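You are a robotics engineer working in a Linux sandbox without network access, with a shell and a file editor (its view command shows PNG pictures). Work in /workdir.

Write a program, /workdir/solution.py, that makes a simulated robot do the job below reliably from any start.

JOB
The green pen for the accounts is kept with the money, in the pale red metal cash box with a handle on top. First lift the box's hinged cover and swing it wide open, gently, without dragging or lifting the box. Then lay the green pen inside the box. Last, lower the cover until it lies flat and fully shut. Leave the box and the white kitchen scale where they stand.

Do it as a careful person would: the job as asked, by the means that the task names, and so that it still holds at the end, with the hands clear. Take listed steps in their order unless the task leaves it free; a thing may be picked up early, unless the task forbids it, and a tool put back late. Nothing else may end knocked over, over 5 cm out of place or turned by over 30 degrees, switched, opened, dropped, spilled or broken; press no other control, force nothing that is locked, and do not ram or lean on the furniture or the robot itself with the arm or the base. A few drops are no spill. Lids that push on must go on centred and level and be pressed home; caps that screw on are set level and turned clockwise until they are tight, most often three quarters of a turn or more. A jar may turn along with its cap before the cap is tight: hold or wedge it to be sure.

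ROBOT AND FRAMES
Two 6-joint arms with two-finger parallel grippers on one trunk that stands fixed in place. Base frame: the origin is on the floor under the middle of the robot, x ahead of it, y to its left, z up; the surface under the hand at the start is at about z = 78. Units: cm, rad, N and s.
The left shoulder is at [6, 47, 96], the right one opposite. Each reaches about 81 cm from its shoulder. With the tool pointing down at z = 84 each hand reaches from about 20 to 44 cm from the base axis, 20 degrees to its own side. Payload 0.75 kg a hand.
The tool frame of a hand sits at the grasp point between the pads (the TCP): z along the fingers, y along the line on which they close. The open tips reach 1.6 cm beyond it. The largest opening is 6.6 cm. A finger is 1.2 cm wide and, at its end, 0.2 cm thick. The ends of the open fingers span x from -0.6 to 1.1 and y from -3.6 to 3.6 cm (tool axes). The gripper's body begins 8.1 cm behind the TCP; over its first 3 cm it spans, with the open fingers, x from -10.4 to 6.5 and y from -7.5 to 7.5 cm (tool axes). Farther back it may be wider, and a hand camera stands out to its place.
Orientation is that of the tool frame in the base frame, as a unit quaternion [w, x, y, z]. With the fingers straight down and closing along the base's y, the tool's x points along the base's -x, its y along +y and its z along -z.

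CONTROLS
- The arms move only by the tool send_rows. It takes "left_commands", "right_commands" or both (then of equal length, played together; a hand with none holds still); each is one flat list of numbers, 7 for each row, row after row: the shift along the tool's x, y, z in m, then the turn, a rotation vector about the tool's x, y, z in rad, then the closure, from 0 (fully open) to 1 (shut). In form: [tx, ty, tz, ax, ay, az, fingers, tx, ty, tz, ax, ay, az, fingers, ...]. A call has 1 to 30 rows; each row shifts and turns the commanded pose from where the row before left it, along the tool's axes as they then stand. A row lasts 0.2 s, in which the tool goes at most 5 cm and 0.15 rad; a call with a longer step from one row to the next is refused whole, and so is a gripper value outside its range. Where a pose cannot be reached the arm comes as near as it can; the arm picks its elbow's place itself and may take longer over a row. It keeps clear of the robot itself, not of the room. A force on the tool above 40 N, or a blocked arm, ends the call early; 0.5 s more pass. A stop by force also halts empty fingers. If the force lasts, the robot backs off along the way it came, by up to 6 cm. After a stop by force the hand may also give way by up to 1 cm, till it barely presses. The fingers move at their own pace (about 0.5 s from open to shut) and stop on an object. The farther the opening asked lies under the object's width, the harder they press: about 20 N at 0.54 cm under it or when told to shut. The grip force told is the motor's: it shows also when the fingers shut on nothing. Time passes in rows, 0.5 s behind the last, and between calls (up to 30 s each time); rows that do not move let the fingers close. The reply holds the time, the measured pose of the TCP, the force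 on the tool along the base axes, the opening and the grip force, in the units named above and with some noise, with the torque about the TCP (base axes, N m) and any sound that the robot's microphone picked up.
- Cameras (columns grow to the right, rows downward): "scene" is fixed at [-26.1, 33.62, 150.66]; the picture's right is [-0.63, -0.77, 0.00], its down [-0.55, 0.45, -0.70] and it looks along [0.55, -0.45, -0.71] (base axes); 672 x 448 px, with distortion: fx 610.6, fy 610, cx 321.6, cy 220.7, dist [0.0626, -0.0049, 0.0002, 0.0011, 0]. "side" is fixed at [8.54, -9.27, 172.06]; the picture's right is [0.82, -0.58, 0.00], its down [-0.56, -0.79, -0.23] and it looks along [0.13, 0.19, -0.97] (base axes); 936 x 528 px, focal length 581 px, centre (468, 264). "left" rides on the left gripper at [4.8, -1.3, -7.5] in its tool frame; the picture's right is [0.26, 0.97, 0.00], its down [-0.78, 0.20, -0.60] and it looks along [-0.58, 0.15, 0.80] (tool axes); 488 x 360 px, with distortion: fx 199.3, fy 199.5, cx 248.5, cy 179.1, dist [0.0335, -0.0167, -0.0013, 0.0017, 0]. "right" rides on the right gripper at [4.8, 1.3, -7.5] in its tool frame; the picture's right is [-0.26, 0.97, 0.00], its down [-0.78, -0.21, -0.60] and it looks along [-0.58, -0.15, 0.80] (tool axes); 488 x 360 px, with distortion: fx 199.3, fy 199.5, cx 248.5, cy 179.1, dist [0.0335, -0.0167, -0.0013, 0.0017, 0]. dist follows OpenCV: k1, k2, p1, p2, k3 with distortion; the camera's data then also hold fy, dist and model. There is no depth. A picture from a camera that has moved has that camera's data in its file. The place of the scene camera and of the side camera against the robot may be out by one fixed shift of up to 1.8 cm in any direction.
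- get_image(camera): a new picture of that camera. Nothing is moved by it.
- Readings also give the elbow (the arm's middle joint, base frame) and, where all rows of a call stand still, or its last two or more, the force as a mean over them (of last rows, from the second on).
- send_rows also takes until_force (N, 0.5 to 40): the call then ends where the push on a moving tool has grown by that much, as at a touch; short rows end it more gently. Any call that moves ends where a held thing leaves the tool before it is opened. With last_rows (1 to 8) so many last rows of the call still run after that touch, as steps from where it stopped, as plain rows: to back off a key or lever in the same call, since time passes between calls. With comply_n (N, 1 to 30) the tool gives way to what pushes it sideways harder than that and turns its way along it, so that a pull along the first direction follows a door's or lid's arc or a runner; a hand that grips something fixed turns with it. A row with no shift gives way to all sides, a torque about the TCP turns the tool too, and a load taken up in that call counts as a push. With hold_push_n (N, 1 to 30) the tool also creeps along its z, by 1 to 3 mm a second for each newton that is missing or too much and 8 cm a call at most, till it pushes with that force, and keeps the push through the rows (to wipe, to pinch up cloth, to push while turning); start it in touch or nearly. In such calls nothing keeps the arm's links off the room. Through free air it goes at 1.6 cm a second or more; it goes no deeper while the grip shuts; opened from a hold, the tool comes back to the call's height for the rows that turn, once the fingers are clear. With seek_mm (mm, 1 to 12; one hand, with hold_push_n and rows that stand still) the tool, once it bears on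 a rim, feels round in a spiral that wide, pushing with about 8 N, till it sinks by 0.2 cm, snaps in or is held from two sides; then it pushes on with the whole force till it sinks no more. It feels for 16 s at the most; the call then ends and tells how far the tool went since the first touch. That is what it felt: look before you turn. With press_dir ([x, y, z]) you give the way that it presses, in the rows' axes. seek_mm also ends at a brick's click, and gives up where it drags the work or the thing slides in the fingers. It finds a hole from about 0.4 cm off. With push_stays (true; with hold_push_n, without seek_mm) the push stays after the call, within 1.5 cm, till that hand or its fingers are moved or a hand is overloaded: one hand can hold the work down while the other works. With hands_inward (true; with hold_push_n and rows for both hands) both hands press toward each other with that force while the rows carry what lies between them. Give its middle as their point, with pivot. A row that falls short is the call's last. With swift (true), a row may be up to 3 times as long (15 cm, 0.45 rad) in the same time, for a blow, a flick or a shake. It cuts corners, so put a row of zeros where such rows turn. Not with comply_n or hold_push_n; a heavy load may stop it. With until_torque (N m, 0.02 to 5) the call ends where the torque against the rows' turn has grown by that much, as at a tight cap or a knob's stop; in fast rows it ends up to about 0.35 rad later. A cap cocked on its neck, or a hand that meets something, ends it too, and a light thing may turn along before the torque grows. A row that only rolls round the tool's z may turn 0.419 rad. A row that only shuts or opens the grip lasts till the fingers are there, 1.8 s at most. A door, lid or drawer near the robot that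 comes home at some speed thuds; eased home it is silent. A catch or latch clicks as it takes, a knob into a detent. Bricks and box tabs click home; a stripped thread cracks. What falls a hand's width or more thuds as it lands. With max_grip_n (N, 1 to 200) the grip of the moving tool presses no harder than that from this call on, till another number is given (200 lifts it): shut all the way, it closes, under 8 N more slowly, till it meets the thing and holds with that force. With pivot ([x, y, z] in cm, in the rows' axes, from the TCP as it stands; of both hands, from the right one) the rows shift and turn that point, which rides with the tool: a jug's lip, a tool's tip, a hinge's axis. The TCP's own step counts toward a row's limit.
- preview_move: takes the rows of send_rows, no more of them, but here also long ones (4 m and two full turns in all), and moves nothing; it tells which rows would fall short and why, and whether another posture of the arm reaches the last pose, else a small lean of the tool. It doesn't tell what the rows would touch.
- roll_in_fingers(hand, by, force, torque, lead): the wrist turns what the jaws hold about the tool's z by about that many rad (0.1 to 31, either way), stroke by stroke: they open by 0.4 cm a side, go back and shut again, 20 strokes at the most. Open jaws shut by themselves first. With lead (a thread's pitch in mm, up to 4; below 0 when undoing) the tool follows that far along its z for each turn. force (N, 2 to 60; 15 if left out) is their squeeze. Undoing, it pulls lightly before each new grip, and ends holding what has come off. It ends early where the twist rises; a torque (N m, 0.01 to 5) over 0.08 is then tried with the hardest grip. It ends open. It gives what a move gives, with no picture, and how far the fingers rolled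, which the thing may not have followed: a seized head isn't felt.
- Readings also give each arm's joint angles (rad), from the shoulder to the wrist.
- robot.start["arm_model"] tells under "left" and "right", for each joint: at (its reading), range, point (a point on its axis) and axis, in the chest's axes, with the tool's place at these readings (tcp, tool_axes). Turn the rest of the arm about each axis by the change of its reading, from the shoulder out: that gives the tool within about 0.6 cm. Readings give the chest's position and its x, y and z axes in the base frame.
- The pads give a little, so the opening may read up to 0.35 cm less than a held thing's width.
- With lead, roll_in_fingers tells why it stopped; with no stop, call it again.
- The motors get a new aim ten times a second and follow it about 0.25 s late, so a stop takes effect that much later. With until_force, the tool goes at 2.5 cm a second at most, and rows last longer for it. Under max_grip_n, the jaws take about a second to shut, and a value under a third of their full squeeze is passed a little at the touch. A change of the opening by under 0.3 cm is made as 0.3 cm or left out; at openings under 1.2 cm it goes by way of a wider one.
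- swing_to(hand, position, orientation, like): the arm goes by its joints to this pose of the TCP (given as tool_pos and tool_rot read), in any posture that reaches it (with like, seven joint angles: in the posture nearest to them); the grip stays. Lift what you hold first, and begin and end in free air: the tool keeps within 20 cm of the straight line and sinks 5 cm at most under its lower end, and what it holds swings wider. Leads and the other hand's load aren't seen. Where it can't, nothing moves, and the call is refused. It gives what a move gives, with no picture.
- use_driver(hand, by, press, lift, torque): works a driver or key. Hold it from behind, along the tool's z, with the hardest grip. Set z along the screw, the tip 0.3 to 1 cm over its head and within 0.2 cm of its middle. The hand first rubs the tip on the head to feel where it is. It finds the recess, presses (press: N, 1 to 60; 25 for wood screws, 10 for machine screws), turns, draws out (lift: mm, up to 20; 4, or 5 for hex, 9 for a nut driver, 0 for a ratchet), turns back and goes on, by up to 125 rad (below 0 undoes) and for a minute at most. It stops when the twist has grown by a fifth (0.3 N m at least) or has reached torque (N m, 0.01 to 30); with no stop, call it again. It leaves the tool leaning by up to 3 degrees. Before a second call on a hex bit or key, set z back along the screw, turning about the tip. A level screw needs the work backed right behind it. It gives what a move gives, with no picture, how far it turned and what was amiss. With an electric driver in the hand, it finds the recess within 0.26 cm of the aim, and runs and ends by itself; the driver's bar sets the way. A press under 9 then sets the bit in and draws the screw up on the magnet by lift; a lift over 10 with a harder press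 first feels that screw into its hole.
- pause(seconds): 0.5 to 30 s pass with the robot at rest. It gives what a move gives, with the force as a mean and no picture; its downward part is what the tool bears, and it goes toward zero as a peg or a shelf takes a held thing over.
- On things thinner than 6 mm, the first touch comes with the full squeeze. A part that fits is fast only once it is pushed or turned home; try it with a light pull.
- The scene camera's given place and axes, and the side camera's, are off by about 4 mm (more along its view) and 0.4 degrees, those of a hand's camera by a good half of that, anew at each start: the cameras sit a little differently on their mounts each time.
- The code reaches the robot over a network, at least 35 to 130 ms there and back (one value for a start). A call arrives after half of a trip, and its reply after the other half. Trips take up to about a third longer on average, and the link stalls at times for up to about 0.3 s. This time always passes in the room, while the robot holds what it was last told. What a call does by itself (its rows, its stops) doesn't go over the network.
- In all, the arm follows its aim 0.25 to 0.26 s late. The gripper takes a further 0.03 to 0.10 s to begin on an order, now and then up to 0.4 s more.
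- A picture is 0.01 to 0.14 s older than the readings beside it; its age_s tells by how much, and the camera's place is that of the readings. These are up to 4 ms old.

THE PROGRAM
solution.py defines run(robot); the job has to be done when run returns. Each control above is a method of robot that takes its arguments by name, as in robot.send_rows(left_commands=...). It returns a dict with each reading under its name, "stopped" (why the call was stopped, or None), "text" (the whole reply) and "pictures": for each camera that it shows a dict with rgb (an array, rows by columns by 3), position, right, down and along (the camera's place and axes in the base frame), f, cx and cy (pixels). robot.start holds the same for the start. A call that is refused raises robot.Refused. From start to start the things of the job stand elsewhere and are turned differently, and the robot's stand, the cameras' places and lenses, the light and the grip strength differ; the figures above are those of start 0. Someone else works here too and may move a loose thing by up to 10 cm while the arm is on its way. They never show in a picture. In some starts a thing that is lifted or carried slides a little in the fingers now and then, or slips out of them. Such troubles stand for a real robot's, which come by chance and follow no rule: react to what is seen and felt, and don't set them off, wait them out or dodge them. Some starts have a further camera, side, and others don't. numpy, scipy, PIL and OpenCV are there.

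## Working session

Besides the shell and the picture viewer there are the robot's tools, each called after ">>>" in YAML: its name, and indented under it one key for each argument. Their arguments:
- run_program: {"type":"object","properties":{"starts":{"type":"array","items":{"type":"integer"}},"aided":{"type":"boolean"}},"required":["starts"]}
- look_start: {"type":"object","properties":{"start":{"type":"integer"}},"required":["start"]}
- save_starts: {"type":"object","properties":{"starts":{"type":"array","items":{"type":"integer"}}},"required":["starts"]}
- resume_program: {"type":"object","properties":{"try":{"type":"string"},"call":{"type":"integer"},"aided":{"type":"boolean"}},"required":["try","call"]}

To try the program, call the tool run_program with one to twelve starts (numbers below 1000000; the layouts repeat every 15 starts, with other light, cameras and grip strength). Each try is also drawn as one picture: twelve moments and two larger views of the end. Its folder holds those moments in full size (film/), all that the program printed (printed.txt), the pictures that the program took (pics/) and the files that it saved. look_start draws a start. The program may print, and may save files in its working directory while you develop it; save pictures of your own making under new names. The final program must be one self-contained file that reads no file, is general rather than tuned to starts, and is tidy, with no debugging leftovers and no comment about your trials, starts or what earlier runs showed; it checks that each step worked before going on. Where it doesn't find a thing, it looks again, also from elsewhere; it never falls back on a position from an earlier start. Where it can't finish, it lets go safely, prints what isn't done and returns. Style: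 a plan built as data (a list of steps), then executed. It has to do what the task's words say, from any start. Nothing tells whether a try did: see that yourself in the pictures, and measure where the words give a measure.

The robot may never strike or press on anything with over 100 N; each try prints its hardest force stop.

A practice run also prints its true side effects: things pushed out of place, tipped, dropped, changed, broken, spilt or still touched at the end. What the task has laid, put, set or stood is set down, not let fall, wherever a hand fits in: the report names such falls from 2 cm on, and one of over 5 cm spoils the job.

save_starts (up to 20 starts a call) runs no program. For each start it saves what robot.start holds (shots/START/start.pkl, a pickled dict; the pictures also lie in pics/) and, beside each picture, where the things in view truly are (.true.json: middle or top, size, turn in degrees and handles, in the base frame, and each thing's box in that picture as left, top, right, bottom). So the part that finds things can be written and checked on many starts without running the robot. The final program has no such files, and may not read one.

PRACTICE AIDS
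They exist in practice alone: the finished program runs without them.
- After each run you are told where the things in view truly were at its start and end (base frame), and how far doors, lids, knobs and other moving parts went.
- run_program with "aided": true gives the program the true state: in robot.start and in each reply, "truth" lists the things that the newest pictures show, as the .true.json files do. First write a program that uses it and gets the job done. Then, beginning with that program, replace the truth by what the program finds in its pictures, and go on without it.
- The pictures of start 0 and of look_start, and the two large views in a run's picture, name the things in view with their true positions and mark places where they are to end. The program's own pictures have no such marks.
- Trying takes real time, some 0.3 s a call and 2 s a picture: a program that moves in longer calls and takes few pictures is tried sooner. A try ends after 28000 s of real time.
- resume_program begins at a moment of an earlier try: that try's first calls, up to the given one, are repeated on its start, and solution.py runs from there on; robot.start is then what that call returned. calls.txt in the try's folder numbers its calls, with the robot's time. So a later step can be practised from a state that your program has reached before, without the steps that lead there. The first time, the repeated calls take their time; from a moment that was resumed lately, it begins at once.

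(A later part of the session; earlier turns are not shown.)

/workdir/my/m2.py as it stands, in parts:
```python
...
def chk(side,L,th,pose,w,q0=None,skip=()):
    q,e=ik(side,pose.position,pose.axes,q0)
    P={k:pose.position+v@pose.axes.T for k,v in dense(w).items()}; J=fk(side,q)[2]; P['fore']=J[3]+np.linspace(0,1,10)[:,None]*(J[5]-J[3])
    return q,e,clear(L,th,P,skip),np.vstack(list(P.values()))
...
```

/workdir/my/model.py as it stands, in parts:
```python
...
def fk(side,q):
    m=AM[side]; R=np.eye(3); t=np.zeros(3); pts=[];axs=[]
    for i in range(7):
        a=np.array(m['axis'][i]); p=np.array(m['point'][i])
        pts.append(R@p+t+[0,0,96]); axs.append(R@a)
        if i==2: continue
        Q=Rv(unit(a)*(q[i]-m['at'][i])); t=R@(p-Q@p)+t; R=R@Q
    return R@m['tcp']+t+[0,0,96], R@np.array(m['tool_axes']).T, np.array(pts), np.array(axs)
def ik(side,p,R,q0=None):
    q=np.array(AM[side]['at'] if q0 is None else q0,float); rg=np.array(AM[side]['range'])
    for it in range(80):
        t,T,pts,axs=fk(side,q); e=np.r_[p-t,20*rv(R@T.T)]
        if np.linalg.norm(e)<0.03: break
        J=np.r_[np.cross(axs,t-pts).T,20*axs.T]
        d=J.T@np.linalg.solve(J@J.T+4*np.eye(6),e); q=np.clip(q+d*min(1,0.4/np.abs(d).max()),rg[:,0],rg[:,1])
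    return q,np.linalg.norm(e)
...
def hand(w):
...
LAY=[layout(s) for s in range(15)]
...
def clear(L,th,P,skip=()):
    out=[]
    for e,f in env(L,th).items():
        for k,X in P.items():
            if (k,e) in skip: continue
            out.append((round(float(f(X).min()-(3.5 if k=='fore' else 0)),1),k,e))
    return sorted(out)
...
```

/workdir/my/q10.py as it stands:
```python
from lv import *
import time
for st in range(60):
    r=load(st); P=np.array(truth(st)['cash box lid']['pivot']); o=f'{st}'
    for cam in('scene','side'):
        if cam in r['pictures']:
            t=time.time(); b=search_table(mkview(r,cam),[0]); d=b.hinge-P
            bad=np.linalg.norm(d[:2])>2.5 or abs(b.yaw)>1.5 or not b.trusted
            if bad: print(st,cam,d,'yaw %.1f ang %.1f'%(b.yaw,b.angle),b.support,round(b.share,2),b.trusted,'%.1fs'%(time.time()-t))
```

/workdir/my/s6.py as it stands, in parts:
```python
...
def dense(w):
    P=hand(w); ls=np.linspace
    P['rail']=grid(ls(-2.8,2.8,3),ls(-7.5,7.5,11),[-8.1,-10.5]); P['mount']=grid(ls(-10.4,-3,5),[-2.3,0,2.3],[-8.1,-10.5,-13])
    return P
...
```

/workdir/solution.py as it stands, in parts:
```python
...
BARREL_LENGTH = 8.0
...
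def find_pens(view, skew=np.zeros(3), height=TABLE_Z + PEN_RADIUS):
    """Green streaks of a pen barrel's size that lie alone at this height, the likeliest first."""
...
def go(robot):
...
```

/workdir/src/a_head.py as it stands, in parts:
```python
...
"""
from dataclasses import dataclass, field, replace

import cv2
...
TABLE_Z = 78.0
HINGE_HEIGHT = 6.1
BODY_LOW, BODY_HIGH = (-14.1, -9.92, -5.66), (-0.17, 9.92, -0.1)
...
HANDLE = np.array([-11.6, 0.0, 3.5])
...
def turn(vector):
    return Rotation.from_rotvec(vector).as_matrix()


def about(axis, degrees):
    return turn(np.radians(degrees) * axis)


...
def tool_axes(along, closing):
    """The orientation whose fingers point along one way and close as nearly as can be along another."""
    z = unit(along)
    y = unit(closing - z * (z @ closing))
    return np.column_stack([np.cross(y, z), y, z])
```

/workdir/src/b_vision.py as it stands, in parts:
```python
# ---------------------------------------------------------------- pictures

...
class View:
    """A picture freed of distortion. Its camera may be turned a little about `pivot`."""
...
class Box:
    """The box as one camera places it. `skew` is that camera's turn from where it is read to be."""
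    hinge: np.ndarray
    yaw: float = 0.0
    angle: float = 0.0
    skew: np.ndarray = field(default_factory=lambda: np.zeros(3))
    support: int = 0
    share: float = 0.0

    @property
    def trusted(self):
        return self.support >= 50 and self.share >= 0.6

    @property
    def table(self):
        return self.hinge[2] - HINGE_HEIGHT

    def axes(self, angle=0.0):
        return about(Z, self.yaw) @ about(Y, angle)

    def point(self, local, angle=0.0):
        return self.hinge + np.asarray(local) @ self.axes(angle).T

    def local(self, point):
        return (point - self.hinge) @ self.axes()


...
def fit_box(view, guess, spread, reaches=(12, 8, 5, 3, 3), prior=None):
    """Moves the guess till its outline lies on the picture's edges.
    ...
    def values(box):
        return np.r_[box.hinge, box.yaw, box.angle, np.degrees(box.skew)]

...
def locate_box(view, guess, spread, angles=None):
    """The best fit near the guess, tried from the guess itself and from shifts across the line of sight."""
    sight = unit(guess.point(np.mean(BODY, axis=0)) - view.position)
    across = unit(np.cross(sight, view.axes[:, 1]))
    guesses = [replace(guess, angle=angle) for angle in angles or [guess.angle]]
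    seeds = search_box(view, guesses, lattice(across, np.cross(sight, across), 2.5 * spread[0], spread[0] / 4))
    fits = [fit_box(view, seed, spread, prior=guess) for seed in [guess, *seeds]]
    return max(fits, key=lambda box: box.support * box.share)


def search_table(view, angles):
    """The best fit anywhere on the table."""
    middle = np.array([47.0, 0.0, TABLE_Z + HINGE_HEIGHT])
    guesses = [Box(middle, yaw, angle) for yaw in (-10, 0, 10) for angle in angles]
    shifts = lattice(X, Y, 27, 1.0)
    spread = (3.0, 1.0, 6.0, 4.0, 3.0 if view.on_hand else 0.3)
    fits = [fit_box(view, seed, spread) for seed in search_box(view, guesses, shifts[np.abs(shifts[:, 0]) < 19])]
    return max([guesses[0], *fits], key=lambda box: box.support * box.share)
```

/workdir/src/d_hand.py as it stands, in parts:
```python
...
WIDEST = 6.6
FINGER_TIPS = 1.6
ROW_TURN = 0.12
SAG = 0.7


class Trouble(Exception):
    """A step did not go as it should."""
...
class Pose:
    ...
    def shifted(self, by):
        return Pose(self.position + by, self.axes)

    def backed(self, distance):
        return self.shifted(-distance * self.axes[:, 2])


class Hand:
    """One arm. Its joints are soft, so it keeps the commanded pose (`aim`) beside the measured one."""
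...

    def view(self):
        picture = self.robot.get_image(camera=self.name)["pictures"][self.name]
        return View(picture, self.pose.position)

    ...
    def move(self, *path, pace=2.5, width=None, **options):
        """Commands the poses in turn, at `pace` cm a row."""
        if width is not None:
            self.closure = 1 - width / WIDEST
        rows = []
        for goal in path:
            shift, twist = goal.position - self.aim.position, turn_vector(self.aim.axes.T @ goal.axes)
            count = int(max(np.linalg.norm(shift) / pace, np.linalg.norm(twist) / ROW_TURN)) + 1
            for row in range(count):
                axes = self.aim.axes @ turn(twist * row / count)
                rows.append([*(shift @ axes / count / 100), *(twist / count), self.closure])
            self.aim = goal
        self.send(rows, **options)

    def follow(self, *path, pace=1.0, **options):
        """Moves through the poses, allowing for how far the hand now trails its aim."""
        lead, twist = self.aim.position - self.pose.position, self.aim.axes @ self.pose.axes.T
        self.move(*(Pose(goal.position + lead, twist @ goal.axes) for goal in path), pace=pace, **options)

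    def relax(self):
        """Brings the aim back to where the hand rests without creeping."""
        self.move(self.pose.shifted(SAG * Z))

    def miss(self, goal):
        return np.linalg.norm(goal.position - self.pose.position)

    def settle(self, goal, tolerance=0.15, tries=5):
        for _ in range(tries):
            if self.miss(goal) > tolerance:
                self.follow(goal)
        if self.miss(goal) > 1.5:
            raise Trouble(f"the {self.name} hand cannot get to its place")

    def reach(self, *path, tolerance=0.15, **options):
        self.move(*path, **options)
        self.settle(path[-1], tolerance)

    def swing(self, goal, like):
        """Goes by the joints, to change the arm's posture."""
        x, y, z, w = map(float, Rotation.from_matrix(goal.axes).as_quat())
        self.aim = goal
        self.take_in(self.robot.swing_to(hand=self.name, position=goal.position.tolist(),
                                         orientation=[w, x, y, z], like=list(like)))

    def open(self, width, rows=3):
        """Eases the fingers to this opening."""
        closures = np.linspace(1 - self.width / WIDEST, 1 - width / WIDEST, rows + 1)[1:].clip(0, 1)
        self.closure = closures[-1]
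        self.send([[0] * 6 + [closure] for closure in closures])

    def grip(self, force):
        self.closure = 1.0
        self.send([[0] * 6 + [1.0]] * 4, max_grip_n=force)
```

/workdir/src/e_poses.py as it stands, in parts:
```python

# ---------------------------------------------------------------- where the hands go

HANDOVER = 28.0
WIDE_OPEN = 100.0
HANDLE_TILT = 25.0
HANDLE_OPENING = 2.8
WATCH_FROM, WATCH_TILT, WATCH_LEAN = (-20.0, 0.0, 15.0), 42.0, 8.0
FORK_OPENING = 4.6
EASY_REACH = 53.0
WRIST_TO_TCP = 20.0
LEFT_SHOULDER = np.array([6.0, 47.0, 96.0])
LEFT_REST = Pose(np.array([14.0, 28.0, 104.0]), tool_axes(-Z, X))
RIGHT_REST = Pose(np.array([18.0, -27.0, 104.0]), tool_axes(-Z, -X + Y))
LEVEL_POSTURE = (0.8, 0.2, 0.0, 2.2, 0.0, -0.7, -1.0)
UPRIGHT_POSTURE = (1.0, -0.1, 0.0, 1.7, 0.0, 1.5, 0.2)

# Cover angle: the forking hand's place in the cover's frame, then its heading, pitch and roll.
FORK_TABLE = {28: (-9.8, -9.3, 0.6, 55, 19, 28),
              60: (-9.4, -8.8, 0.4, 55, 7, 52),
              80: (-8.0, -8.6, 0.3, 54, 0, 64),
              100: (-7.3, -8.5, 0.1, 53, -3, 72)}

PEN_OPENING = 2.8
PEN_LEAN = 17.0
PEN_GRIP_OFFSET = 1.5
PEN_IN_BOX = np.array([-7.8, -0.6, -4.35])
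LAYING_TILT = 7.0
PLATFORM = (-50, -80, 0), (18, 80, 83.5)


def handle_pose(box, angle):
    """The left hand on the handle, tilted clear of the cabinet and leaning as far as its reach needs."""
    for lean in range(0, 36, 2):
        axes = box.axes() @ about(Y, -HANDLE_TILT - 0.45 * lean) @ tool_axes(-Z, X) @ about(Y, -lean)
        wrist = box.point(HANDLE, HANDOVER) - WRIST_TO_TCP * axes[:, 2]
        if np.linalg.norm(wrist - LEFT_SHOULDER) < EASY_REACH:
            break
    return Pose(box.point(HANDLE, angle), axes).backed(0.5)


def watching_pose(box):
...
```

```bash
cd /workdir; python3 - <<'E'
s=open('src/b_vision.py').read()
s=s.replace("spread = (3.0, 1.0, 6.0, 4.0, 3.0 if view.on_hand else 0.3)","spread = (3.0, 1.0, 6.0, 4.0, 3.0) if view.on_hand else (3.0, 0.1, 6.0, 0.5, 0.1)")
open('src/b_vision.py','w').write(s)
s=open('src/e_poses.py').read()
s='''

# ---------------------------------------------------------------- where the hands go

HANDOVER = 28.0
HANDLE_TILT = 25.0
HANDLE_OPENING = 2.8
EASY_REACH = 54.0
WRIST_TO_TCP = 20.0
LEFT_SHOULDER = np.array([6.0, 47.0, 96.0])
LEFT_REST = Pose(np.array([14.0, 28.0, 104.0]), tool_axes(-Z, X))
RIGHT_REST = Pose(np.array([18.0, -36.0, 102.0]), tool_axes(-Z, -X + 0.5 * Y))
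LEVEL_POSTURE = (0.8, 0.2, 0.0, 2.2, 0.0, -0.7, -1.0)
UPRIGHT_POSTURE = (1.0, -0.1, 0.0, 1.7, 0.0, 1.5, 0.2)

FORK_OPENING = 4.6
# Cover angle: the forking hand's place in the cover's frame, then its heading, pitch and roll.
FORK_TABLE = {28: (-9.8, -9.3, 0.6, 55, 19, 28),
              60: (-9.4, -8.8, 0.4, 55, 7, 52),
              80: (-8.0, -8.6, 0.3, 54, 0, 64),
              100: (-7.3, -8.5, 0.1, 53, -3, 72)}

PEN_OPENING = 2.8
PEN_LEAN = 17.0
PEN_GRIP_OFFSET = 1.5
PEN_IN_BOX = np.array([-7.8, -0.6, -4.35])
PEN_OVER_BOX = np.array([-10.3, -0.6, 4.0])
LAYING_TILT = 7.0
PLATFORM = (-50, -80, 0), (18, 80, 83.5)
CABINET = (-2.5, -80, 15), (50, 80, 100)


def as_read(box, position, axes):
    """The pose to ask for, so that the hand whose camera placed the box truly has these axes."""
    return Pose(position, turn(-box.skew) @ axes)


def handle_pose(box, angle, short_by=0.5):
    """The left hand on the handle, tilted clear of the cabinet and leaning as far as its reach needs."""
    for lean in range(0, 36, 2):
        upright = box.axes() @ about(Y, -HANDLE_TILT - 0.45 * lean) @ tool_axes(-Z, X)
        axes = upright @ about(Y, -lean)
        if np.linalg.norm(box.point(HANDLE, HANDOVER) - WRIST_TO_TCP * axes[:, 2] - LEFT_SHOULDER) < EASY_REACH:
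            break
    return as_read(box, box.point(HANDLE, angle) - short_by * upright[:, 2], axes)


def handle_angle(box, pose):
    """The cover's angle when the left hand holds the handle in this pose."""
    x, _, z = box.local(pose.position + box.point(HANDLE) - handle_pose(box, 0).position)
    return np.degrees(np.arctan2(z, -x) - np.arctan2(HANDLE[2], -HANDLE[0]))


def watching_pose(box):
    """The left hand out of the cover's sweep, with the body and the cover in its camera's view."""
    return Pose(box.point((-20, 0, 15)), box.axes() @ about(Y, -42) @ tool_axes(-Z, X) @ about(Y, -8))


def fork_pose(box, angle, inward=0.0):
    """The right hand with the cover's right edge loosely between its fingers."""
    *place, heading, pitch, roll = (np.interp(angle, list(FORK_TABLE), column)
                                    for column in zip(*FORK_TABLE.values()))
    axes = tool_axes(about(Z, heading) @ about(Y, pitch) @ X, -about(Y, roll) @ Z)
    return as_read(box, box.point(place + inward * X, angle), box.axes() @ axes)


def pen_pose(box, middle, way, tilt):
    """The right hand on a level pen, leaning toward its shoulder and tilted about the pen."""
    axes = about(way, -tilt) @ tool_axes(-Z, np.cross(Z, way)) @ about(Y, -PEN_LEAN)
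    return as_read(box, middle - PEN_GRIP_OFFSET * way - 1.25 * axes[:, 2], axes)


def gap(points, low, high):
    return np.linalg.norm(np.maximum(np.maximum(low - points, points - high), 0), axis=1).min()


def picking_pose(box, pen):
    """The least tilted pose on the pen that keeps the hand off the box, the cabinet and the robot's platform."""
    fingers = [[side * (0.6 + back / 3), finger * (PEN_OPENING / 2 + 0.25 + 0.4 * back), FINGER_TIPS - back]
               for back in np.linspace(0, 6.6, 7) for side in (-1, 0, 1) for finger in (-1, 1)]
    body = [[x, y, z] for x in (-3, 3) for y in (-7.5, 7.5) for z in (-8, -15, -22)]

    def room(pose):
        points = pose.position + np.array(fingers + body) @ pose.axes.T
        local = box.local(points)
        return min(gap(points, *PLATFORM), gap(local, BODY_LOW, BODY_HIGH), gap(local, *CABINET), 1.3)

    tilts = sorted(range(-20, 21, 4), key=abs)
    return max((pen_pose(box, pen.middle, pen.way, tilt) for tilt in tilts), key=room)


def laying_pose(box, place=PEN_IN_BOX):
    return pen_pose(box, box.point(place), box.axes() @ Y, LAYING_TILT)


def peering_pose(box):
    """The right hand's camera over the open box."""
    return laying_pose(box, (-12.8, -6.6, 8.6))


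def scouting_poses(box):
    """The right hand's camera over the free part of the table, stretch by stretch."""
    axes = tool_axes(-Z, -X)
    return [as_read(box, np.array([max(box.hinge[0] - 19, 23), box.hinge[1] - aside, 98.0]), axes)
            for aside in (28, 14, 42)]
'''
open('src/e_poses.py','w').write(s)
E
cat > src/f_job.py <<'E'


# ---------------------------------------------------------------- the job

SHUT, STAYS_UP, WIDE_ENOUGH, WIDE_OPEN = 4.0, 45.0, 82.0, 91.0
BAR_WIDTHS, PEN_WIDTHS = (0.35, 1.1), (0.6, 1.5)
LOOSE, FIRM, STEADY = (2.5, 1.5, 0.5, 4.0, 4.0), (0.6, 0.5, 0.7, 3.0, 1.5), (0.4, 0.1, 1.5, 8.0, 0.2)
ANY_ANGLE = (0, 15, 30, 45, 60, 75, 90)


def require(condition, complaint):
    if not condition:
        raise Trouble(complaint)


class Job:
    """What is known so far, and the steps.

    A hand lies off its readings by an amount that changes with its posture, so the box is kept
    as each sees it: `box` by the left hand, `fork_box` by the right hand held level and
    `pen_box` by the right hand held upright.
    """

    def __init__(self, robot):
        readings = dict(robot.start)
        self.robot = robot
        self.left, self.right = Hand(robot, "left", readings), Hand(robot, "right", readings)
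        self.box = self.fork_box = self.pen_box = self.held_box = None
        self.fork_angle = self.pen = self.pen_place = None
        self.pen_inside = self.shut = False

    @property
    def on_handle(self):
        return self.held_box is not None

    @property
    def forked(self):
        return self.fork_angle is not None

    @property
    def has_pen(self):
        return self.right.closure == 1 and PEN_WIDTHS[0] < self.right.width < PEN_WIDTHS[1]

    # ---- looking

    def fixed_views(self):
        for name in ("scene", "side"):
            if name in self.robot.start["pictures"]:
                yield View(self.robot.get_image(camera=name)["pictures"][name])

    def find_box(self):
        def choices():
            yield [View(picture) for name, picture in self.robot.start["pictures"].items() if name in ("scene", "side")]
            self.rest_hands()
            yield self.fixed_views()
            for y in (8.0, -8.0):
                self.left.move(watching_pose(Box(np.array([42.0, y, TABLE_Z + HINGE_HEIGHT]))))
                yield [self.left.view()]

        for views in choices():
            box = max((search_table(view, [0]) for view in views), key=lambda fit: fit.support * fit.share)
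            if box.trusted:
                self.box = replace(box, angle=0.0, skew=np.zeros(3))
                return
        raise Trouble("no cash box is to be seen")

    def look(self, hand, guess, spread, angles=None):
        """The box as this hand's camera places it. After a poor fit the hand looks from farther off."""
        for _ in range(3):
            box = locate_box(hand.view(), guess, spread, angles)
            if box.trusted:
                return box
            hand.move(hand.aim.shifted(np.array([-1.5, -1.0, 1.0])))
            spread = np.maximum(spread, LOOSE)
        raise Trouble(f"the {hand.name} camera does not make out the box")

    def watch_box(self, angles=ANY_ANGLE):
        """Takes the left hand to where it sees the whole box, and finds how the cover stands."""
        if self.on_handle:
            return
        for _ in range(3):
            self.left.move(watching_pose(self.box), width=WIDEST, pace=3.5)
            view = self.left.view()
            box = locate_box(view, self.box, (*LOOSE[:3], 30.0, LOOSE[4]), angles)
            box = box if box.trusted else search_table(view, angles)
            if not box.trusted:
                break
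            shift, self.box = np.linalg.norm(box.hinge - self.box.hinge), box
            if shift < 4:
                return
        self.box = self.box if self.forked else None
        raise Trouble("the box is not where it was seen")

    # ---- the left hand and the handle

    def take_handle(self):
        if self.on_handle:
            return
        left, box = self.left, self.box
        for short_by in (9.0, 4.5):
            left.reach(handle_pose(box, box.angle, short_by), width=WIDEST, tolerance=0.5)
            box = self.look(left, box, FIRM)
        left.follow(handle_pose(box, box.angle, 2.5), width=HANDLE_OPENING)
        goal = handle_pose(box, box.angle)
        left.settle(goal, 0.25)
        left.grip(6)
        self.held_box = replace(box, hinge=box.hinge + left.pose.position - goal.position)
        self.check_handle()

    def check_handle(self):
        if not BAR_WIDTHS[0] < self.left.width < BAR_WIDTHS[1]:
            self.release_handle()
            raise Trouble("the left hand does not hold the handle")

    def swing_handle(self, goal):
        """Small steps from where the hand truly is keep the pull on the light box along the arc."""
        for _ in range(20):
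            angle = handle_angle(self.held_box, self.left.pose)
            self.box.angle = angle
            if abs(goal - angle) < 1.5:
                return
            self.left.follow(handle_pose(self.held_box, angle + np.clip(goal - angle, -4, 4)))
            self.check_handle()
        raise Trouble("the cover does not follow the handle")

    def lift_cover(self):
        self.swing_handle(HANDOVER)
        self.left.relax()

    def shut_cover(self):
        """The last stretch goes slowly and aims a little past shut, so that the cover is home when let go."""
        self.swing_handle(7.0)
        self.left.follow(handle_pose(self.held_box, 0).shifted(-0.9 * Z), pace=0.15)

    def release_handle(self):
        if not self.on_handle:
            return
        box, self.held_box = self.held_box, None
        self.left.open(2.4)
        self.left.move(handle_pose(box, handle_angle(box, self.left.pose), 6.0).shifted(SAG * Z))

    def check_shut(self):
        self.watch_box()
        require(self.box.angle < SHUT, "the cover is not fully shut")
        self.shut = True

    # ---- the right hand as a fork

    def fork_cover(self):
        if self.forked:
            return
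        right, angle = self.right, self.box.angle
        opening = FORK_OPENING if angle < STAYS_UP else WIDEST
        box = replace(self.fork_box or replace(self.box, skew=np.zeros(3)), angle=angle, yaw=self.box.yaw)
        right.swing(fork_pose(box, angle).backed(18).shifted(3 * Z), LEVEL_POSTURE)
        for distance, spread in ((14, LOOSE), (6, FIRM)):
            right.reach(fork_pose(box, box.angle).backed(distance), width=opening, tolerance=0.5)
            box = self.look(right, box, spread)
        require(abs(box.angle - angle) < 9, "the cover does not stand as it should")
        self.fork_box, self.fork_angle = box, box.angle
        right.follow(fork_pose(box, box.angle).backed(3), fork_pose(box, box.angle))
        right.settle(fork_pose(box, box.angle), 0.4)

    def steer_fork(self, goal):
        """On the way up the finger slides outward along the cover, so that its friction cannot push the box."""
        rising = goal > self.fork_angle
        for angle in np.linspace(self.fork_angle, goal, int(abs(goal - self.fork_angle) / 9) + 2)[1:]:
            if rising:
                self.right.follow(fork_pose(self.fork_box, angle, np.interp(angle, (36, 60), (1.8, 0))),
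                                  width=FORK_OPENING)
            else:
                self.right.follow(fork_pose(self.fork_box, angle),
                                  width=np.interp(angle, (35, 60, 80), (2.5, 3.8, FORK_OPENING)))
            self.fork_angle = angle

    def hand_cover_over(self):
        if self.on_handle:
            self.steer_fork(self.fork_angle + 8)
            self.release_handle()
            self.watch_box()
            require(self.box.angle > 15, "the cover did not stay on the fork")

    def swing_fork(self, goal, tolerance):
        """Turns the cover with the fork, the left camera telling how far it has come."""
        start = self.box.hinge
        for _ in range(12):
            missing = goal - self.box.angle
            if abs(missing) < tolerance or self.fork_angle > 112:
                break
            step = np.clip(missing if abs(missing) < 6 else 0.7 * missing, -25, 25)
            self.steer_fork(max(self.fork_angle + step, HANDOVER - 4))
            guess = replace(self.box, angle=self.box.angle + step)
            self.box = self.look(self.left, guess, STEADY, [guess.angle + off for off in (-12, -6, 0, 6, 12)])
            if np.linalg.norm(self.box.hinge - start) > 1.0:
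                break

    def swing_cover_up(self):
        self.swing_fork(WIDE_OPEN, 1.5)

    def swing_cover_down(self):
        self.swing_fork(HANDOVER, 5.0)
        self.right.relax()
        require(self.box.angle < HANDOVER + 8, "the cover did not come down with the fork")

    def draw_fork_out(self):
        if not self.forked:
            return
        require(self.on_handle or self.box.angle > STAYS_UP or self.box.angle < 15, "the cover would fall")
        pose, self.fork_angle = fork_pose(self.fork_box, self.fork_angle), None
        self.right.open(WIDEST if self.box.angle > STAYS_UP else FORK_OPENING)
        self.right.follow(pose.backed(4))
        self.right.move(pose.backed(16).shifted(2 * Z))

    def check_open(self):
        self.watch_box()
        require(self.box.angle > WIDE_ENOUGH, "the cover is not wide open")

    # ---- the right hand and the pen

    def pens_in(self, view):
        """The pens that lie on the table, in the box or on the scale."""
        box = self.pen_box
        skew = box.skew if view.on_hand else np.zeros(3)
        pens = find_pens(view, skew, box.table)
        if pens and pens[0].on_white:
            pens = find_pens(view, skew, box.table + SCALE_HEIGHT)
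        return [pen for pen in pens if 16 < pen.centre[0] < box.hinge[0] + 5 and -55 < box.local(pen.centre)[1] < 15]

    def look_into_box(self):
        right = self.right
        guess = replace(self.pen_box or replace(self.box, skew=np.zeros(3)), angle=self.box.angle, yaw=self.box.yaw)
        goal = peering_pose(guess)
        if right.miss(goal) > 15:
            right.move(goal.shifted(np.array([-5.0, -6.0, 2.0])), pace=3.5)
        right.reach(goal, width=WIDEST, tolerance=0.6)
        self.pen_box = self.look(right, guess, LOOSE)
        require(self.pen_box.angle > WIDE_ENOUGH - 8, "the cover has not stayed open")
        places = [self.pen_box.local(pen.middle) for pen in self.pens_in(right.view())]
        self.pen_inside = any(BODY_LOW[0] < x < BODY_HIGH[0] and abs(y) < 6 for x, y, _ in places)

    def find_pen(self):
        def views():
            for pose in scouting_poses(self.pen_box):
                self.right.move(pose, pace=3.5)
                yield self.right.view()
            yield from self.fixed_views()

        for view in views():
            pens = [pen for pen in self.pens_in(view) if abs(pen.tipward) > 0.1]
            if pens:
                self.pen = pens[0]
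                return
        raise Trouble("the green pen is not to be seen")

    def close_in_on_pen(self):
        """Comes down look by look, and starts afresh from above whenever the pen is not where it was."""
        right, distance = self.right, 11
        for _ in range(16):
            right.reach(picking_pose(self.pen_box, self.pen).backed(distance), width=4.0, tolerance=0.7)
            pens = [pen for pen in self.pens_in(right.view()) if np.linalg.norm(pen.centre - self.pen.centre) < 15]
            shift = np.linalg.norm(pens[0].middle - self.pen.middle) if pens else np.inf
            if shift > 1.5 and distance < 11:
                right.move(right.aim.shifted(6 * Z))
            if not pens:
                self.find_pen()
            else:
                self.pen = pens[0]
            if shift < 0.4 and distance < 11 and abs(self.pen.length - BARREL_LENGTH) < 1.3:
                return
            distance = 11 if shift > 1.5 else 5
        raise Trouble("the pen does not lie still")

    def grip_pen(self):
        """Feels down to the table, since the pen is too thin to be gripped by height alone."""
        right = self.right
        goal = picking_pose(self.pen_box, self.pen)
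        right.settle(goal.shifted(2.2 * Z), 0.25, 2)
        right.follow(goal.shifted(0.8 * Z), width=PEN_OPENING)
        free = right.upward_force
        for _ in range(11):
            right.move(right.aim.shifted(-0.25 * Z))
            if right.upward_force > free + 6:
                break
            free = min(free, right.upward_force)
        right.move(right.aim.shifted(0.25 * Z))
        right.grip(15)
        self.pen_place = right.pose
        require(self.has_pen, "the fingers missed the pen")

    def pick_up_pen(self):
        if not (self.has_pen or self.pen_inside):
            self.find_pen()
            self.close_in_on_pen()
            self.grip_pen()

    def raise_right(self):
        """Straight up to where the fingers and the pen pass over the box's rim."""
        right = self.right
        height = laying_pose(self.pen_box, PEN_OVER_BOX).position[2]
        if right.pose.position[2] < height - 1:
            goal = Pose(right.pose.position * (1, 1, 0) + height * Z, right.aim.axes)
            if self.pen_box.local(goal.position)[0] > PEN_OVER_BOX[0]:
                right.follow(goal.shifted(-4 * Z), pace=1.5)
                goal = goal.shifted(-2 * X)
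            right.settle(goal, 0.8)

    def lay_pen(self):
        if self.pen_inside:
            return
        right, box = self.right, self.pen_box
        self.raise_right()
        right.follow(laying_pose(box, PEN_OVER_BOX), pace=2.0)
        right.settle(laying_pose(box, PEN_OVER_BOX), 0.6)
        goal = laying_pose(box)
        for above, tolerance in ((5.5, 0.4), (2.0, 0.5), (0.0, 0.3)):
            require(self.has_pen, "the pen has slipped from the fingers")
            right.settle(goal.shifted(above * Z), tolerance, 3)
        right.open(2.2)
        self.raise_right()
        self.look_into_box()
        require(self.pen_inside, "the pen is not in the box")

    # ---- getting clear

    def rest_left(self):
        if not self.on_handle:
            if self.box and self.box.local(self.left.pose.position)[0] > -18 and self.left.pose.position[2] < 100:
                self.left.move(watching_pose(self.box), width=WIDEST)
            self.left.move(self.left.aim.shifted(min(0, 22 - self.left.aim.position[0]) * X), LEFT_REST, pace=3.5)

    def rest_right(self):
        right = self.right
        if self.forked or self.has_pen or right.miss(RIGHT_REST) < 2:
            return
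        if right.pose.axes[2, 2] > -0.6:
            right.move(right.aim.backed(3))
            right.swing(RIGHT_REST, UPRIGHT_POSTURE)
            return
        if right.closure == 1:
            right.open(2.2)
        if self.pen_box:
            self.raise_right()
        x, y, z = right.aim.position
        right.move(Pose(np.array([min(x, 24), y - 4, max(z, 98)]), right.aim.axes), RIGHT_REST, pace=3.5, width=WIDEST)

    def rest_hands(self):
        self.rest_right()
        self.rest_left()

    def put_pen_back(self):
        if self.has_pen:
            self.raise_right()
            above = self.pen_place.shifted((self.right.pose.position[2] - self.pen_place.position[2]) * Z)
            self.right.follow(above, self.pen_place.shifted(0.4 * Z))
            self.right.open(2.2)

    def put_cover_down(self):
        if self.on_handle:
            self.draw_fork_out()
            self.shut_cover()
        elif self.forked and self.fork_angle < STAYS_UP + 10:
            self.steer_fork(14)
            self.box.angle = 14


# ---------------------------------------------------------------- the plan

@dataclass
class Step:
    goal: str
    needed: Callable[[Job], bool]
    actions: list


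PLAN = [
    Step("find the cash box",
         lambda job: job.box is None,
         [Job.find_box]),
    Step("see how its cover stands",
         lambda job: not job.shut,
         [Job.rest_right, Job.watch_box]),
    Step("lift the cover by its handle",
         lambda job: not job.pen_inside and job.box.angle < STAYS_UP and not job.forked,
         [Job.take_handle, Job.lift_cover]),
    Step("swing the cover wide open",
         lambda job: not job.pen_inside and (job.box.angle < WIDE_ENOUGH or job.forked),
         [Job.fork_cover, Job.hand_cover_over, Job.swing_cover_up, Job.draw_fork_out, Job.check_open]),
    Step("lay the green pen in the box",
         lambda job: not job.pen_inside,
         [Job.rest_hands, Job.look_into_box, Job.pick_up_pen, Job.lay_pen]),
    Step("lower the cover",
         lambda job: job.box.angle > STAYS_UP,
         [Job.rest_right, Job.watch_box, Job.fork_cover, Job.swing_cover_down]),
    Step("shut the cover",
         lambda job: not job.shut,
         [Job.take_handle, Job.draw_fork_out, Job.shut_cover, Job.release_handle, Job.check_shut]),
    Step("take the hands clear",
         lambda job: True,
         [Job.rest_hands]),
]
LETTING_GO = [Job.put_pen_back, Job.put_cover_down, Job.release_handle, Job.draw_fork_out, Job.rest_hands]
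ATTEMPTS = 6


def run(robot):
    """After any trouble the plan is gone through again, from what is then seen and held."""
    job = Job(robot)
    for _ in range(ATTEMPTS):
        try:
            for number, step in enumerate(PLAN):
                if step.needed(job):
                    for action in step.actions:
                        action(job)
            print("Done: the green pen is in the box and the cover is shut.")
            return
        except (Trouble, robot.Refused) as trouble:
            print(f"Trouble in the step '{step.goal}': {trouble}")
    for action in LETTING_GO:
        with suppress(Trouble, robot.Refused):
            action(job)
    print("Not done: " + "; ".join(step.goal for step in PLAN[number:]) + ".")
E
python3 - <<'E'
s=open('/workdir/src/a_head.py').read()
s=s.replace("from dataclasses import dataclass, field, replace\n","from contextlib import suppress\nfrom dataclasses import dataclass, field, replace\nfrom typing import Callable\n")
open('/workdir/src/a_head.py','w').write(s)
s=open('/workdir/src/d_hand.py').read()
s=s.replace('''    def view(self):''','''    @property
    def upward_force(self):
        return self.readings[f"{self.name}_wrist_force"][2]

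    def view(self):''')
s=s.replace('''        if width is not None:
            self.closure = 1 - width / WIDEST
''','''        if width is not None:
            self.closure = 1 - width / WIDEST
            options["max_grip_n"] = FREE_GRIP
''').replace("SAG = 0.7\n","SAG = 0.7\nFREE_GRIP = 20\n")
open('/workdir/src/d_hand.py','w').write(s)
E
cat > my/dev2.py <<'E'


import pickle, builtins, functools
np.set_printoptions(precision=2,suppress=True,linewidth=200)
LOG=[]; FITS=[]; TRUE={}; TAG=['']; N=[0]
OUT=open('out.txt','w')
def say(*a,**k): builtins.print(*a,**k,file=OUT,flush=True)
def print(*a,**k): builtins.print(*a,**k); say('PRINT',N[0],*a)
def tr():
    l=TRUE.get('cash box lid'); b=TRUE.get('cash box'); p=TRUE.get('pen')
    return f"lid {l and l['now']} box {l and l['pivot'][:2]} {b and round(b['yaw']+90)} pen {p and (p['centre'],p['yaw'],p.get('tilt'))}"
class Spy:
    def __init__(s,robot): s.r=robot; s.start=robot.start; s.Refused=robot.Refused; s.readings=dict(robot.start); s.note(robot.start)
    def note(s,rep):
        for t in rep.get('truth',[]):
            if 'centre' in t: TRUE[t['name']]=t
    def __getattr__(s,name):
        f=getattr(s.r,name)
        def g(**kw):
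            rep=f(**kw); N[0]+=1; s.readings.update(rep); s.note(rep)
            LOG.append((N[0],TAG[0],name,{k:v for k,v in kw.items() if 'commands' not in k},dict(s.readings) if name=='get_image' else {k:v for k,v in rep.items() if k!='pictures'}))
            odd=[l for l in rep['text'].split('\n') if 'heard' in l or 'short' in l or 'stopped' in l or 'near' in l]
            if odd: say('!!',N[0],TAG[0],odd)
            return rep
        return g
_locate=locate_box
def locate_box(view,guess,spread,angles=None):
    b=_locate(view,guess,spread,angles); FITS.append((N[0],guess,spread,angles,b)); l=TRUE.get('cash box lid')
    d=b.hinge-l['pivot'] if l else b.hinge
    say(f"   {N[0]} fit d{d} yaw {b.yaw:.1f} ang {b.angle:.1f} ({l and l['now']}) skew{np.degrees(b.skew).round(1)} {b.support} {b.share:.2f}",'' if b.trusted else 'BAD')
    return b
_pens=Job.pens_in
def pens_in(self,view):
    ps=_pens(self,view); p=TRUE.get('pen')
    say(f"   {N[0]} pens",[(q.middle,round(np.degrees(np.arctan2(q.way[1],q.way[0]))),round(float(q.length),1),round(float(q.tipward),2)) for q in ps[:2]],p and (p['centre'],p['yaw']))
    return ps
Job.pens_in=pens_in
def wrap(f):
    def g(job,*a,**k):
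        old=TAG[0]; TAG[0]=f.__name__; n=N[0]
        try: return f(job,*a,**k)
        finally:
            if N[0]>n: say(f"{N[0]} {f.__name__} t={job.left.readings['time']:.0f} w {job.left.width} {job.right.width} fork {job.fork_angle and round(job.fork_angle)} |",tr())
            TAG[0]=old
    return g
for st in PLAN: st.actions=[wrap(a) for a in st.actions]
LETTING_GO=[wrap(a) for a in LETTING_GO]
for name in('find_pen','close_in_on_pen','grip_pen','raise_right'): setattr(Job,name,wrap(getattr(Job,name)))
_run=run
def run(robot):
    try: _run(Spy(robot))
    finally: pickle.dump(LOG,open('log.pkl','wb')); pickle.dump([(n,vars(g),s,a,vars(b)) for n,g,s,a,b in FITS],open('fits.pkl','wb'))
E
cat > my/mk.sh <<'E'
#!/bin/bash
cd /workdir; if [ "$1" = final ]; then cat src/*.py > solution.py; else cat src/*.py my/dev2.py > solution.py; fi; python3 -m py_compile solution.py && rm -rf __pycache__
E
chmod +x my/mk.sh; my/mk.sh; cd my; python3 q10.py; sed -i 's/\[a-e\]/[a-e]/' m2.py; cat > m3.py <<'E'
from m2 import *
for s,L in enumerate(LAY):
    b=Box(L['P']); o=f"{s}"
    for a in(0,30):
        q,e,c,PL=chk('left',L,a,handle_pose(b,a),2.8,skip=[('fing','lid'),('fing','body')]); o+=f" |{a}: q3 {q[3]:.2f} {c[0]}"
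    o+=str(min(chk('left',L,a,handle_pose(b,a,k),6.6)[2][0] for a in(0,30) for k in(4.5,9)))
    PW=chk('left',L,0,watching_pose(b),6.6)[3]; q0,e,c,PR=chk('right',L,0,RIGHT_REST,6.6,UPRIGHT_POSTURE)
    both=cKDTree(np.vstack([PL,PW])); o+=' rest %.1f'%both.query(PR)[0].min()
    for a in(28,91):
        q1,e,c,_=chk('right',L,a,fork_pose(b,a).backed(18).shifted(3*Z),6.6,LEVEL_POSTURE); cs=[];hh=[]
        for t in np.linspace(0,1,12):
            p,R,_,_=fk('right',q0+(q1-q0)*t); _,_,c,P=chk('right',L,a,Pose(p,R),6.6,q0+(q1-q0)*t); cs.append(c[0]); hh.append(both.query(P)[0].min())
        o+=f" |sw{a} e{e:.1f} {min(cs)} hh{min(hh):.0f}"
    o+=' scout'+str([round(chk('right',L,91,p,6.6,UPRIGHT_POSTURE)[1],1) for p in scouting_poses(b)])+str(min(chk('right',L,91,p,6.6,UPRIGHT_POSTURE)[2][0] for p in scouting_poses(b)))
    print(o.replace('np.float64',''))
E
python3 m3.py
```

```text
0 scene [ 2.43 -0.72 -0.15] yaw 0.7 ang -0.4 128 0.88 True 1.1s
12 scene [-0.03 -0.05  0.01] yaw -0.2 ang 0.0 75 0.5 False 0.7s
22 scene [-3.03 -0.57 -0.04] yaw 0.4 ang -0.2 107 0.94 True 0.7s
45 scene [ 0.97 -1.59 -0.02] yaw -6.0 ang -0.1 91 0.65 True 0.7s
48 side [-10.1   0.1   0. ] yaw -10.0 ang 0.0 0 0.0 False 0.8s
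50 scene [-2.05 -3.48 -0.03] yaw 0.2 ang 0.1 142 0.97 True 0.8s
0 |0: q3 1.95 (5.6, 'fing', 'plat') |30: q3 1.83 (7.3, 'cube', 'lid')(2.0, 'fing', 'lid') rest 26.8 |sw28 e0.0 (9.7, 'rail', 'plat') hh10 |sw91 e0.0 (4.1, 'cube', 'plat') hh12 scout[(0.0), (0.0), (0.0)](8.7, 'fing', 'lid')
1 |0: q3 1.33 (7.0, 'rail', 'knob') |30: q3 1.16 (3.3, 'rail', 'knob')(1.7, 'fing', 'lid') rest 14.9 |sw28 e0.0 (9.0, 'fing', 'knob') hh13 |sw91 e0.0 (5.7, 'fing', 'cab') hh11 scout[(0.0), (0.0), (0.0)](9.2, 'rail', 'knob')
2 |0: q3 1.65 (7.9, 'fing', 'table') |30: q3 1.50 (7.1, 'rail', 'knob')(2.0, 'fing', 'lid') rest 22.8 |sw28 e0.0 (9.7, 'rail', 'plat') hh11 |sw91 e0.0 (6.0, 'rail', 'plat') hh12 scout[(0.0), (0.0), (0.0)](13.0, 'fing', 'body')
3 |0: q3 1.36 (6.2, 'cube', 'lid') |30: q3 1.16 (3.7, 'rail', 'knob')(1.4, 'fing', 'lid') rest 18.0 |sw28 e0.0 (10.2, 'fing', 'knob') hh13 |sw91 e0.0 (5.2, 'fing', 'knob') hh13 scout[(0.0), (0.0), (0.0)](9.2, 'rail', 'knob')
4 |0: q3 1.64 (7.9, 'fing', 'table') |30: q3 1.50 (6.9, 'rail', 'knob')(2.0, 'fing', 'lid') rest 22.7 |sw28 e0.0 (9.7, 'rail', 'plat') hh11 |sw91 e0.0 (6.0, 'wrist', 'plat') hh12 scout[(0.0), (0.0), (0.0)](13.0, 'fing', 'body')
5 |0: q3 1.68 (6.5, 'rail', 'knob') |30: q3 1.52 (2.8, 'rail', 'knob')(2.0, 'fing', 'lid') rest 25.5 |sw28 e0.0 (10.8, 'rail', 'plat') hh11 |sw91 e0.0 (5.1, 'fing', 'knob') hh12 scout[(0.0), (0.0), (0.0)](9.2, 'rail', 'knob')
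6 |0: q3 1.94 (6.0, 'fing', 'plat') |30: q3 1.83 (7.3, 'cube', 'lid')(2.0, 'fing', 'lid') rest 26.8 |sw28 e0.0 (9.7, 'rail', 'plat') hh10 |sw91 e0.0 (4.5, 'cube', 'plat') hh12 scout[(0.0), (0.0), (0.0)](9.2, 'fing', 'lid')
7 |0: q3 1.30 (6.9, 'rail', 'knob') |30: q3 1.13 (3.2, 'rail', 'knob')(1.8, 'fing', 'lid') rest 15.2 |sw28 e0.0 (9.0, 'fing', 'knob') hh12 |sw91 e0.0 (5.7, 'fing', 'cab') hh11 scout[(0.0), (0.0), (0.0)](9.2, 'rail', 'knob')
8 |0: q3 1.31 (3.9, 'cube', 'shelf') |30: q3 1.14 (3.3, 'cube', 'lid')(1.2, 'fing', 'lid') rest 11.0 |sw28 e0.0 (6.7, 'fing', 'knob') hh11 |sw91 e0.0 (3.6, 'fing', 'knob') hh9 scout[(0.0), (0.0), (0.0)](9.2, 'rail', 'knob')
9 |0: q3 1.68 (6.5, 'rail', 'knob') |30: q3 1.54 (2.8, 'rail', 'knob')(2.0, 'fing', 'lid') rest 23.2 |sw28 e0.0 (9.7, 'rail', 'plat') hh11 |sw91 e0.0 (4.8, 'fing', 'knob') hh12 scout[(0.0), (0.0), (0.0)](9.2, 'rail', 'knob')
10 |0: q3 1.42 (7.9, 'fing', 'table') |30: q3 1.26 (7.3, 'cube', 'lid')(2.0, 'fing', 'lid') rest 18.0 |sw28 e0.0 (9.7, 'rail', 'plat') hh11 |sw91 e0.0 (5.5, 'rail', 'plat') hh10 scout[(0.0), (0.0), (0.0)](13.0, 'fing', 'body')
11 |0: q3 1.36 (7.0, 'rail', 'knob') |30: q3 1.17 (3.3, 'rail', 'knob')(1.7, 'fing', 'lid') rest 18.3 |sw28 e0.0 (9.7, 'fing', 'knob') hh13 |sw91 e0.0 (5.1, 'fing', 'knob') hh12 scout[(0.0), (0.0), (0.0)](9.2, 'rail', 'knob')
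12 |0: q3 1.29 (3.1, 'cube', 'shelf') |30: q3 1.15 (2.2, 'cube', 'lid')(1.1, 'fing', 'lid') rest 5.8 |sw28 e0.0 (2.8, 'fing', 'knob') hh6 |sw91 e0.0 (1.1, 'fing', 'knob') hh6 scout[(0.0), (0.0), (0.0)](9.2, 'rail', 'knob')
13 |0: q3 1.77 (7.9, 'fing', 'table') |30: q3 1.61 (7.3, 'cube', 'lid')(2.0, 'fing', 'lid') rest 27.7 |sw28 e0.0 (10.9, 'rail', 'plat') hh11 |sw91 e0.0 (7.3, 'wrist', 'plat') hh12 scout[(0.0), (0.0), (0.0)](13.0, 'fing', 'body')
14 |0: q3 1.68 (7.9, 'fing', 'table') |30: q3 1.54 (7.3, 'cube', 'lid')(2.0, 'fing', 'lid') rest 22.5 |sw28 e0.0 (9.7, 'rail', 'plat') hh11 |sw91 e0.0 (5.1, 'rail', 'plat') hh11 scout[(0.0), (0.0), (0.0)](12.9, 'fing', 'body')
```

```bash
cd /workdir/my; cat > m4.py <<'E'
from m2 import *
def P_(p,R,q):
    P={k:p+v@R.T for k,v in dense(6.6).items()}; J=fk('right',q)[2]; P['fore']=J[3]+np.linspace(0,1,10)[:,None]*(J[5]-J[3]); return P
res=[]
for rest in((18,-36,102),(14,-40,102)):
  RP=Pose(np.array(rest,float),RIGHT_REST.axes); q0,e0=ik('right',RP.position,RP.axes,UPRIGHT_POSTURE)
  for loc in((-20,-26,14),(-24,-24,14),(-24,-20,16),(-28,-22,16)):
   for ang in(28,60):
    cs=[];hh=[];es=[];qq=[]
    for s in(0,3,8,9,12,13):
        L=LAY[s]; b=Box(L['P']); st=Pose(b.point(loc),fork_pose(b,ang).axes); q1,e=ik('right',st.position,st.axes,LEVEL_POSTURE); es.append(e); qq.append(q1[5])
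        both=cKDTree(np.vstack([chk('left',L,30,handle_pose(b,30),1)[3],chk('left',L,0,watching_pose(b),6.6)[3]]))
        for t in np.linspace(0,1,9):
            q=q0+(q1-q0)*t; p,R,_,_=fk('right',q); P=P_(p,R,q); cs.append(clear(L,91,P)[0]+(s,)); hh.append(both.query(np.vstack(list(P.values())))[0].min())
    print(rest,loc,ang,'e%.1f'%max(es),'q6',np.round(qq,1),min(cs),min(c for c in cs+[(99,0,'knob')] if c[2]in('knob','cab')),'hh%.0f'%min(hh))
E
python3 m4.py | sed 's/np.float64//g'
```

```text
(18, -36, 102) (-20, -26, 14) 28 e0.0 q6 [-0.7 -0.7 -0.9 -0.5 -1.3 -0.5] (2.7, 'fing', 'knob', 12) (2.7, 'fing', 'knob', 12) hh6
(18, -36, 102) (-20, -26, 14) 60 e0.0 q6 [-1.1 -1.1 -1.2 -0.9 -1.4 -0.9] (2.2, 'fing', 'knob', 12) (2.2, 'fing', 'knob', 12) hh6
(18, -36, 102) (-24, -24, 14) 28 e0.0 q6 [-0.8 -0.7 -0.8 -0.6 -1.3 -0.5] (5.1, 'fing', 'knob', 12) (5.1, 'fing', 'knob', 12) hh6
(18, -36, 102) (-24, -24, 14) 60 e0.0 q6 [-1.1 -1.  -1.1 -1.  -1.5 -0.9] (4.6, 'fing', 'knob', 12) (4.6, 'fing', 'knob', 12) hh6
(18, -36, 102) (-24, -20, 16) 28 e0.0 q6 [-0.8 -0.5 -0.5 -0.6 -0.8 -0.5] (7.3, 'fing', 'knob', 12) (7.3, 'fing', 'knob', 12) hh6
(18, -36, 102) (-24, -20, 16) 60 e0.0 q6 [-1.  -0.9 -0.9 -0.9 -1.1 -0.8] (7.2, 'fing', 'knob', 12) (7.2, 'fing', 'knob', 12) hh6
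(18, -36, 102) (-28, -22, 16) 28 e0.0 q6 [-0.9 -0.4 -0.5 -0.8  1.7 -0.6] (11.7, 'rail', 'plat', 0) (13.6, 'fing', 'knob', 8) hh6
(18, -36, 102) (-28, -22, 16) 60 e0.0 q6 [-1.2 -0.8 -0.8 -1.  -1.8 -0.9] (8.2, 'fing', 'knob', 12) (8.2, 'fing', 'knob', 12) hh6
(14, -40, 102) (-20, -26, 14) 28 e0.0 q6 [-0.7 -0.7 -0.9 -0.5 -1.3 -0.5] (4.3, 'fing', 'knob', 12) (4.3, 'fing', 'knob', 12) hh10
(14, -40, 102) (-20, -26, 14) 60 e0.0 q6 [-1.1 -1.1 -1.2 -0.9 -1.4 -0.9] (3.7, 'fing', 'knob', 12) (3.7, 'fing', 'knob', 12) hh10
(14, -40, 102) (-24, -24, 14) 28 e0.0 q6 [-0.8 -0.7 -0.8 -0.6 -1.3 -0.5] (7.3, 'fing', 'knob', 12) (7.3, 'fing', 'knob', 12) hh10
(14, -40, 102) (-24, -24, 14) 60 e0.0 q6 [-1.1 -1.  -1.1 -1.  -1.5 -0.9] (6.5, 'fing', 'knob', 12) (6.5, 'fing', 'knob', 12) hh10
(14, -40, 102) (-24, -20, 16) 28 e0.0 q6 [-0.8 -0.5 -0.5 -0.6 -0.8 -0.5] (9.1, 'fing', 'knob', 12) (9.1, 'fing', 'knob', 12) hh9
(14, -40, 102) (-24, -20, 16) 60 e0.0 q6 [-1.  -0.9 -0.9 -0.9 -1.1 -0.8] (8.7, 'fing', 'knob', 12) (8.7, 'fing', 'knob', 12) hh9
(14, -40, 102) (-28, -22, 16) 28 e0.0 q6 [-0.9 -0.4 -0.5 -0.8  1.7 -0.6] (11.7, 'rail', 'plat', 0) (14.7, 'fing', 'knob', 8) hh8
(14, -40, 102) (-28, -22, 16) 60 e0.0 q6 [-1.2 -0.8 -0.8 -1.  -1.8 -0.9] (10.3, 'fing', 'knob', 12) (10.3, 'fing', 'knob', 12) hh10
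```

```bash
cd /workdir; python3 - <<'E'
s=open('src/e_poses.py').read()
s=s.replace("[18.0, -36.0, 102.0]","[14.0, -40.0, 102.0]")
s=s.replace('''def pen_pose(''','''def levelling_pose(box):
    """Where the right arm changes its posture, well away from the cabinet."""
    return Pose(box.point((-24, -21, 15)), fork_pose(box, HANDOVER).axes)


def pen_pose(''')
open('src/e_poses.py','w').write(s)
s=open('src/f_job.py').read()
s=s.replace('''        right.swing(fork_pose(box, angle).backed(18).shifted(3 * Z), LEVEL_POSTURE)
''','''        if not right.level:
            right.swing(levelling_pose(box), LEVEL_POSTURE)
''')
s=s.replace('''        if right.pose.axes[2, 2] > -0.6:
            right.move(right.aim.backed(3))
''','''        if right.level:
            right.move(levelling_pose(self.fork_box or self.box or Box(right.pose.position + (24, 21, -15))))
''')
s=s.replace("self.right.move(pose.backed(16).shifted(2 * Z))","self.right.move(pose.backed(12).shifted(2 * Z))")
s=s.replace("for short_by in (9.0, 4.5):","for short_by in (9.0, 5.2):")
old=s[s.index("    def find_box"):s.index("    def look(")]
new='''    def find_box(self):
        views = [View(picture) for name, picture in self.robot.start["pictures"].items() if name in FIXED_CAMERAS]
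        self.rest_hands()
        box = best_fit(search_table(view, [0]) for view in [*views, *self.fixed_views()])
        for y in (8.0, -8.0):
            if not box.trusted:
                self.left.move(watching_pose(Box(np.array([42.0, y, TABLE_Z + HINGE_HEIGHT]))))
                box = search_table(self.left.view(), ANY_ANGLE)
        require(box.trusted, "no cash box is to be seen")
        self.box = replace(box, skew=np.zeros(3))

'''
s=s.replace(old,new).replace('for name in ("scene", "side"):','for name in FIXED_CAMERAS:').replace('ANY_ANGLE = (','FIXED_CAMERAS = ("scene", "side")\nANY_ANGLE = (')
open('src/f_job.py','w').write(s)
s=open('src/d_hand.py').read()
s=s.replace('''    @property
    def upward_force''','''    @property
    def level(self):
        return self.pose.axes[2, 2] > -0.6

    @property
    def upward_force''')
open('src/d_hand.py','w').write(s)
s=open('src/b_vision.py').read()
s=s.replace('''def locate_box(''','''def best_fit(fits):
    return max(fits, key=lambda box: box.support * box.share)


def locate_box(''')
s=s.replace('''    fits = [fit_box(view, seed, spread, prior=guess) for seed in [guess, *seeds]]
    return max(fits, key=lambda box: box.support * box.share)''','''    return best_fit(fit_box(view, seed, spread, prior=guess) for seed in [replace(guess, angle=guesses[len(guesses) // 2].angle), *seeds])'''.replace("replace(guess, angle=guesses[len(guesses) // 2].angle)","guess"))
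s=s.replace("return max([guesses[0], *fits], key=lambda box: box.support * box.share)","return best_fit([guesses[0], *fits])")
open('src/b_vision.py','w').write(s)
E
my/mk.sh
```

```text
(no output)
```

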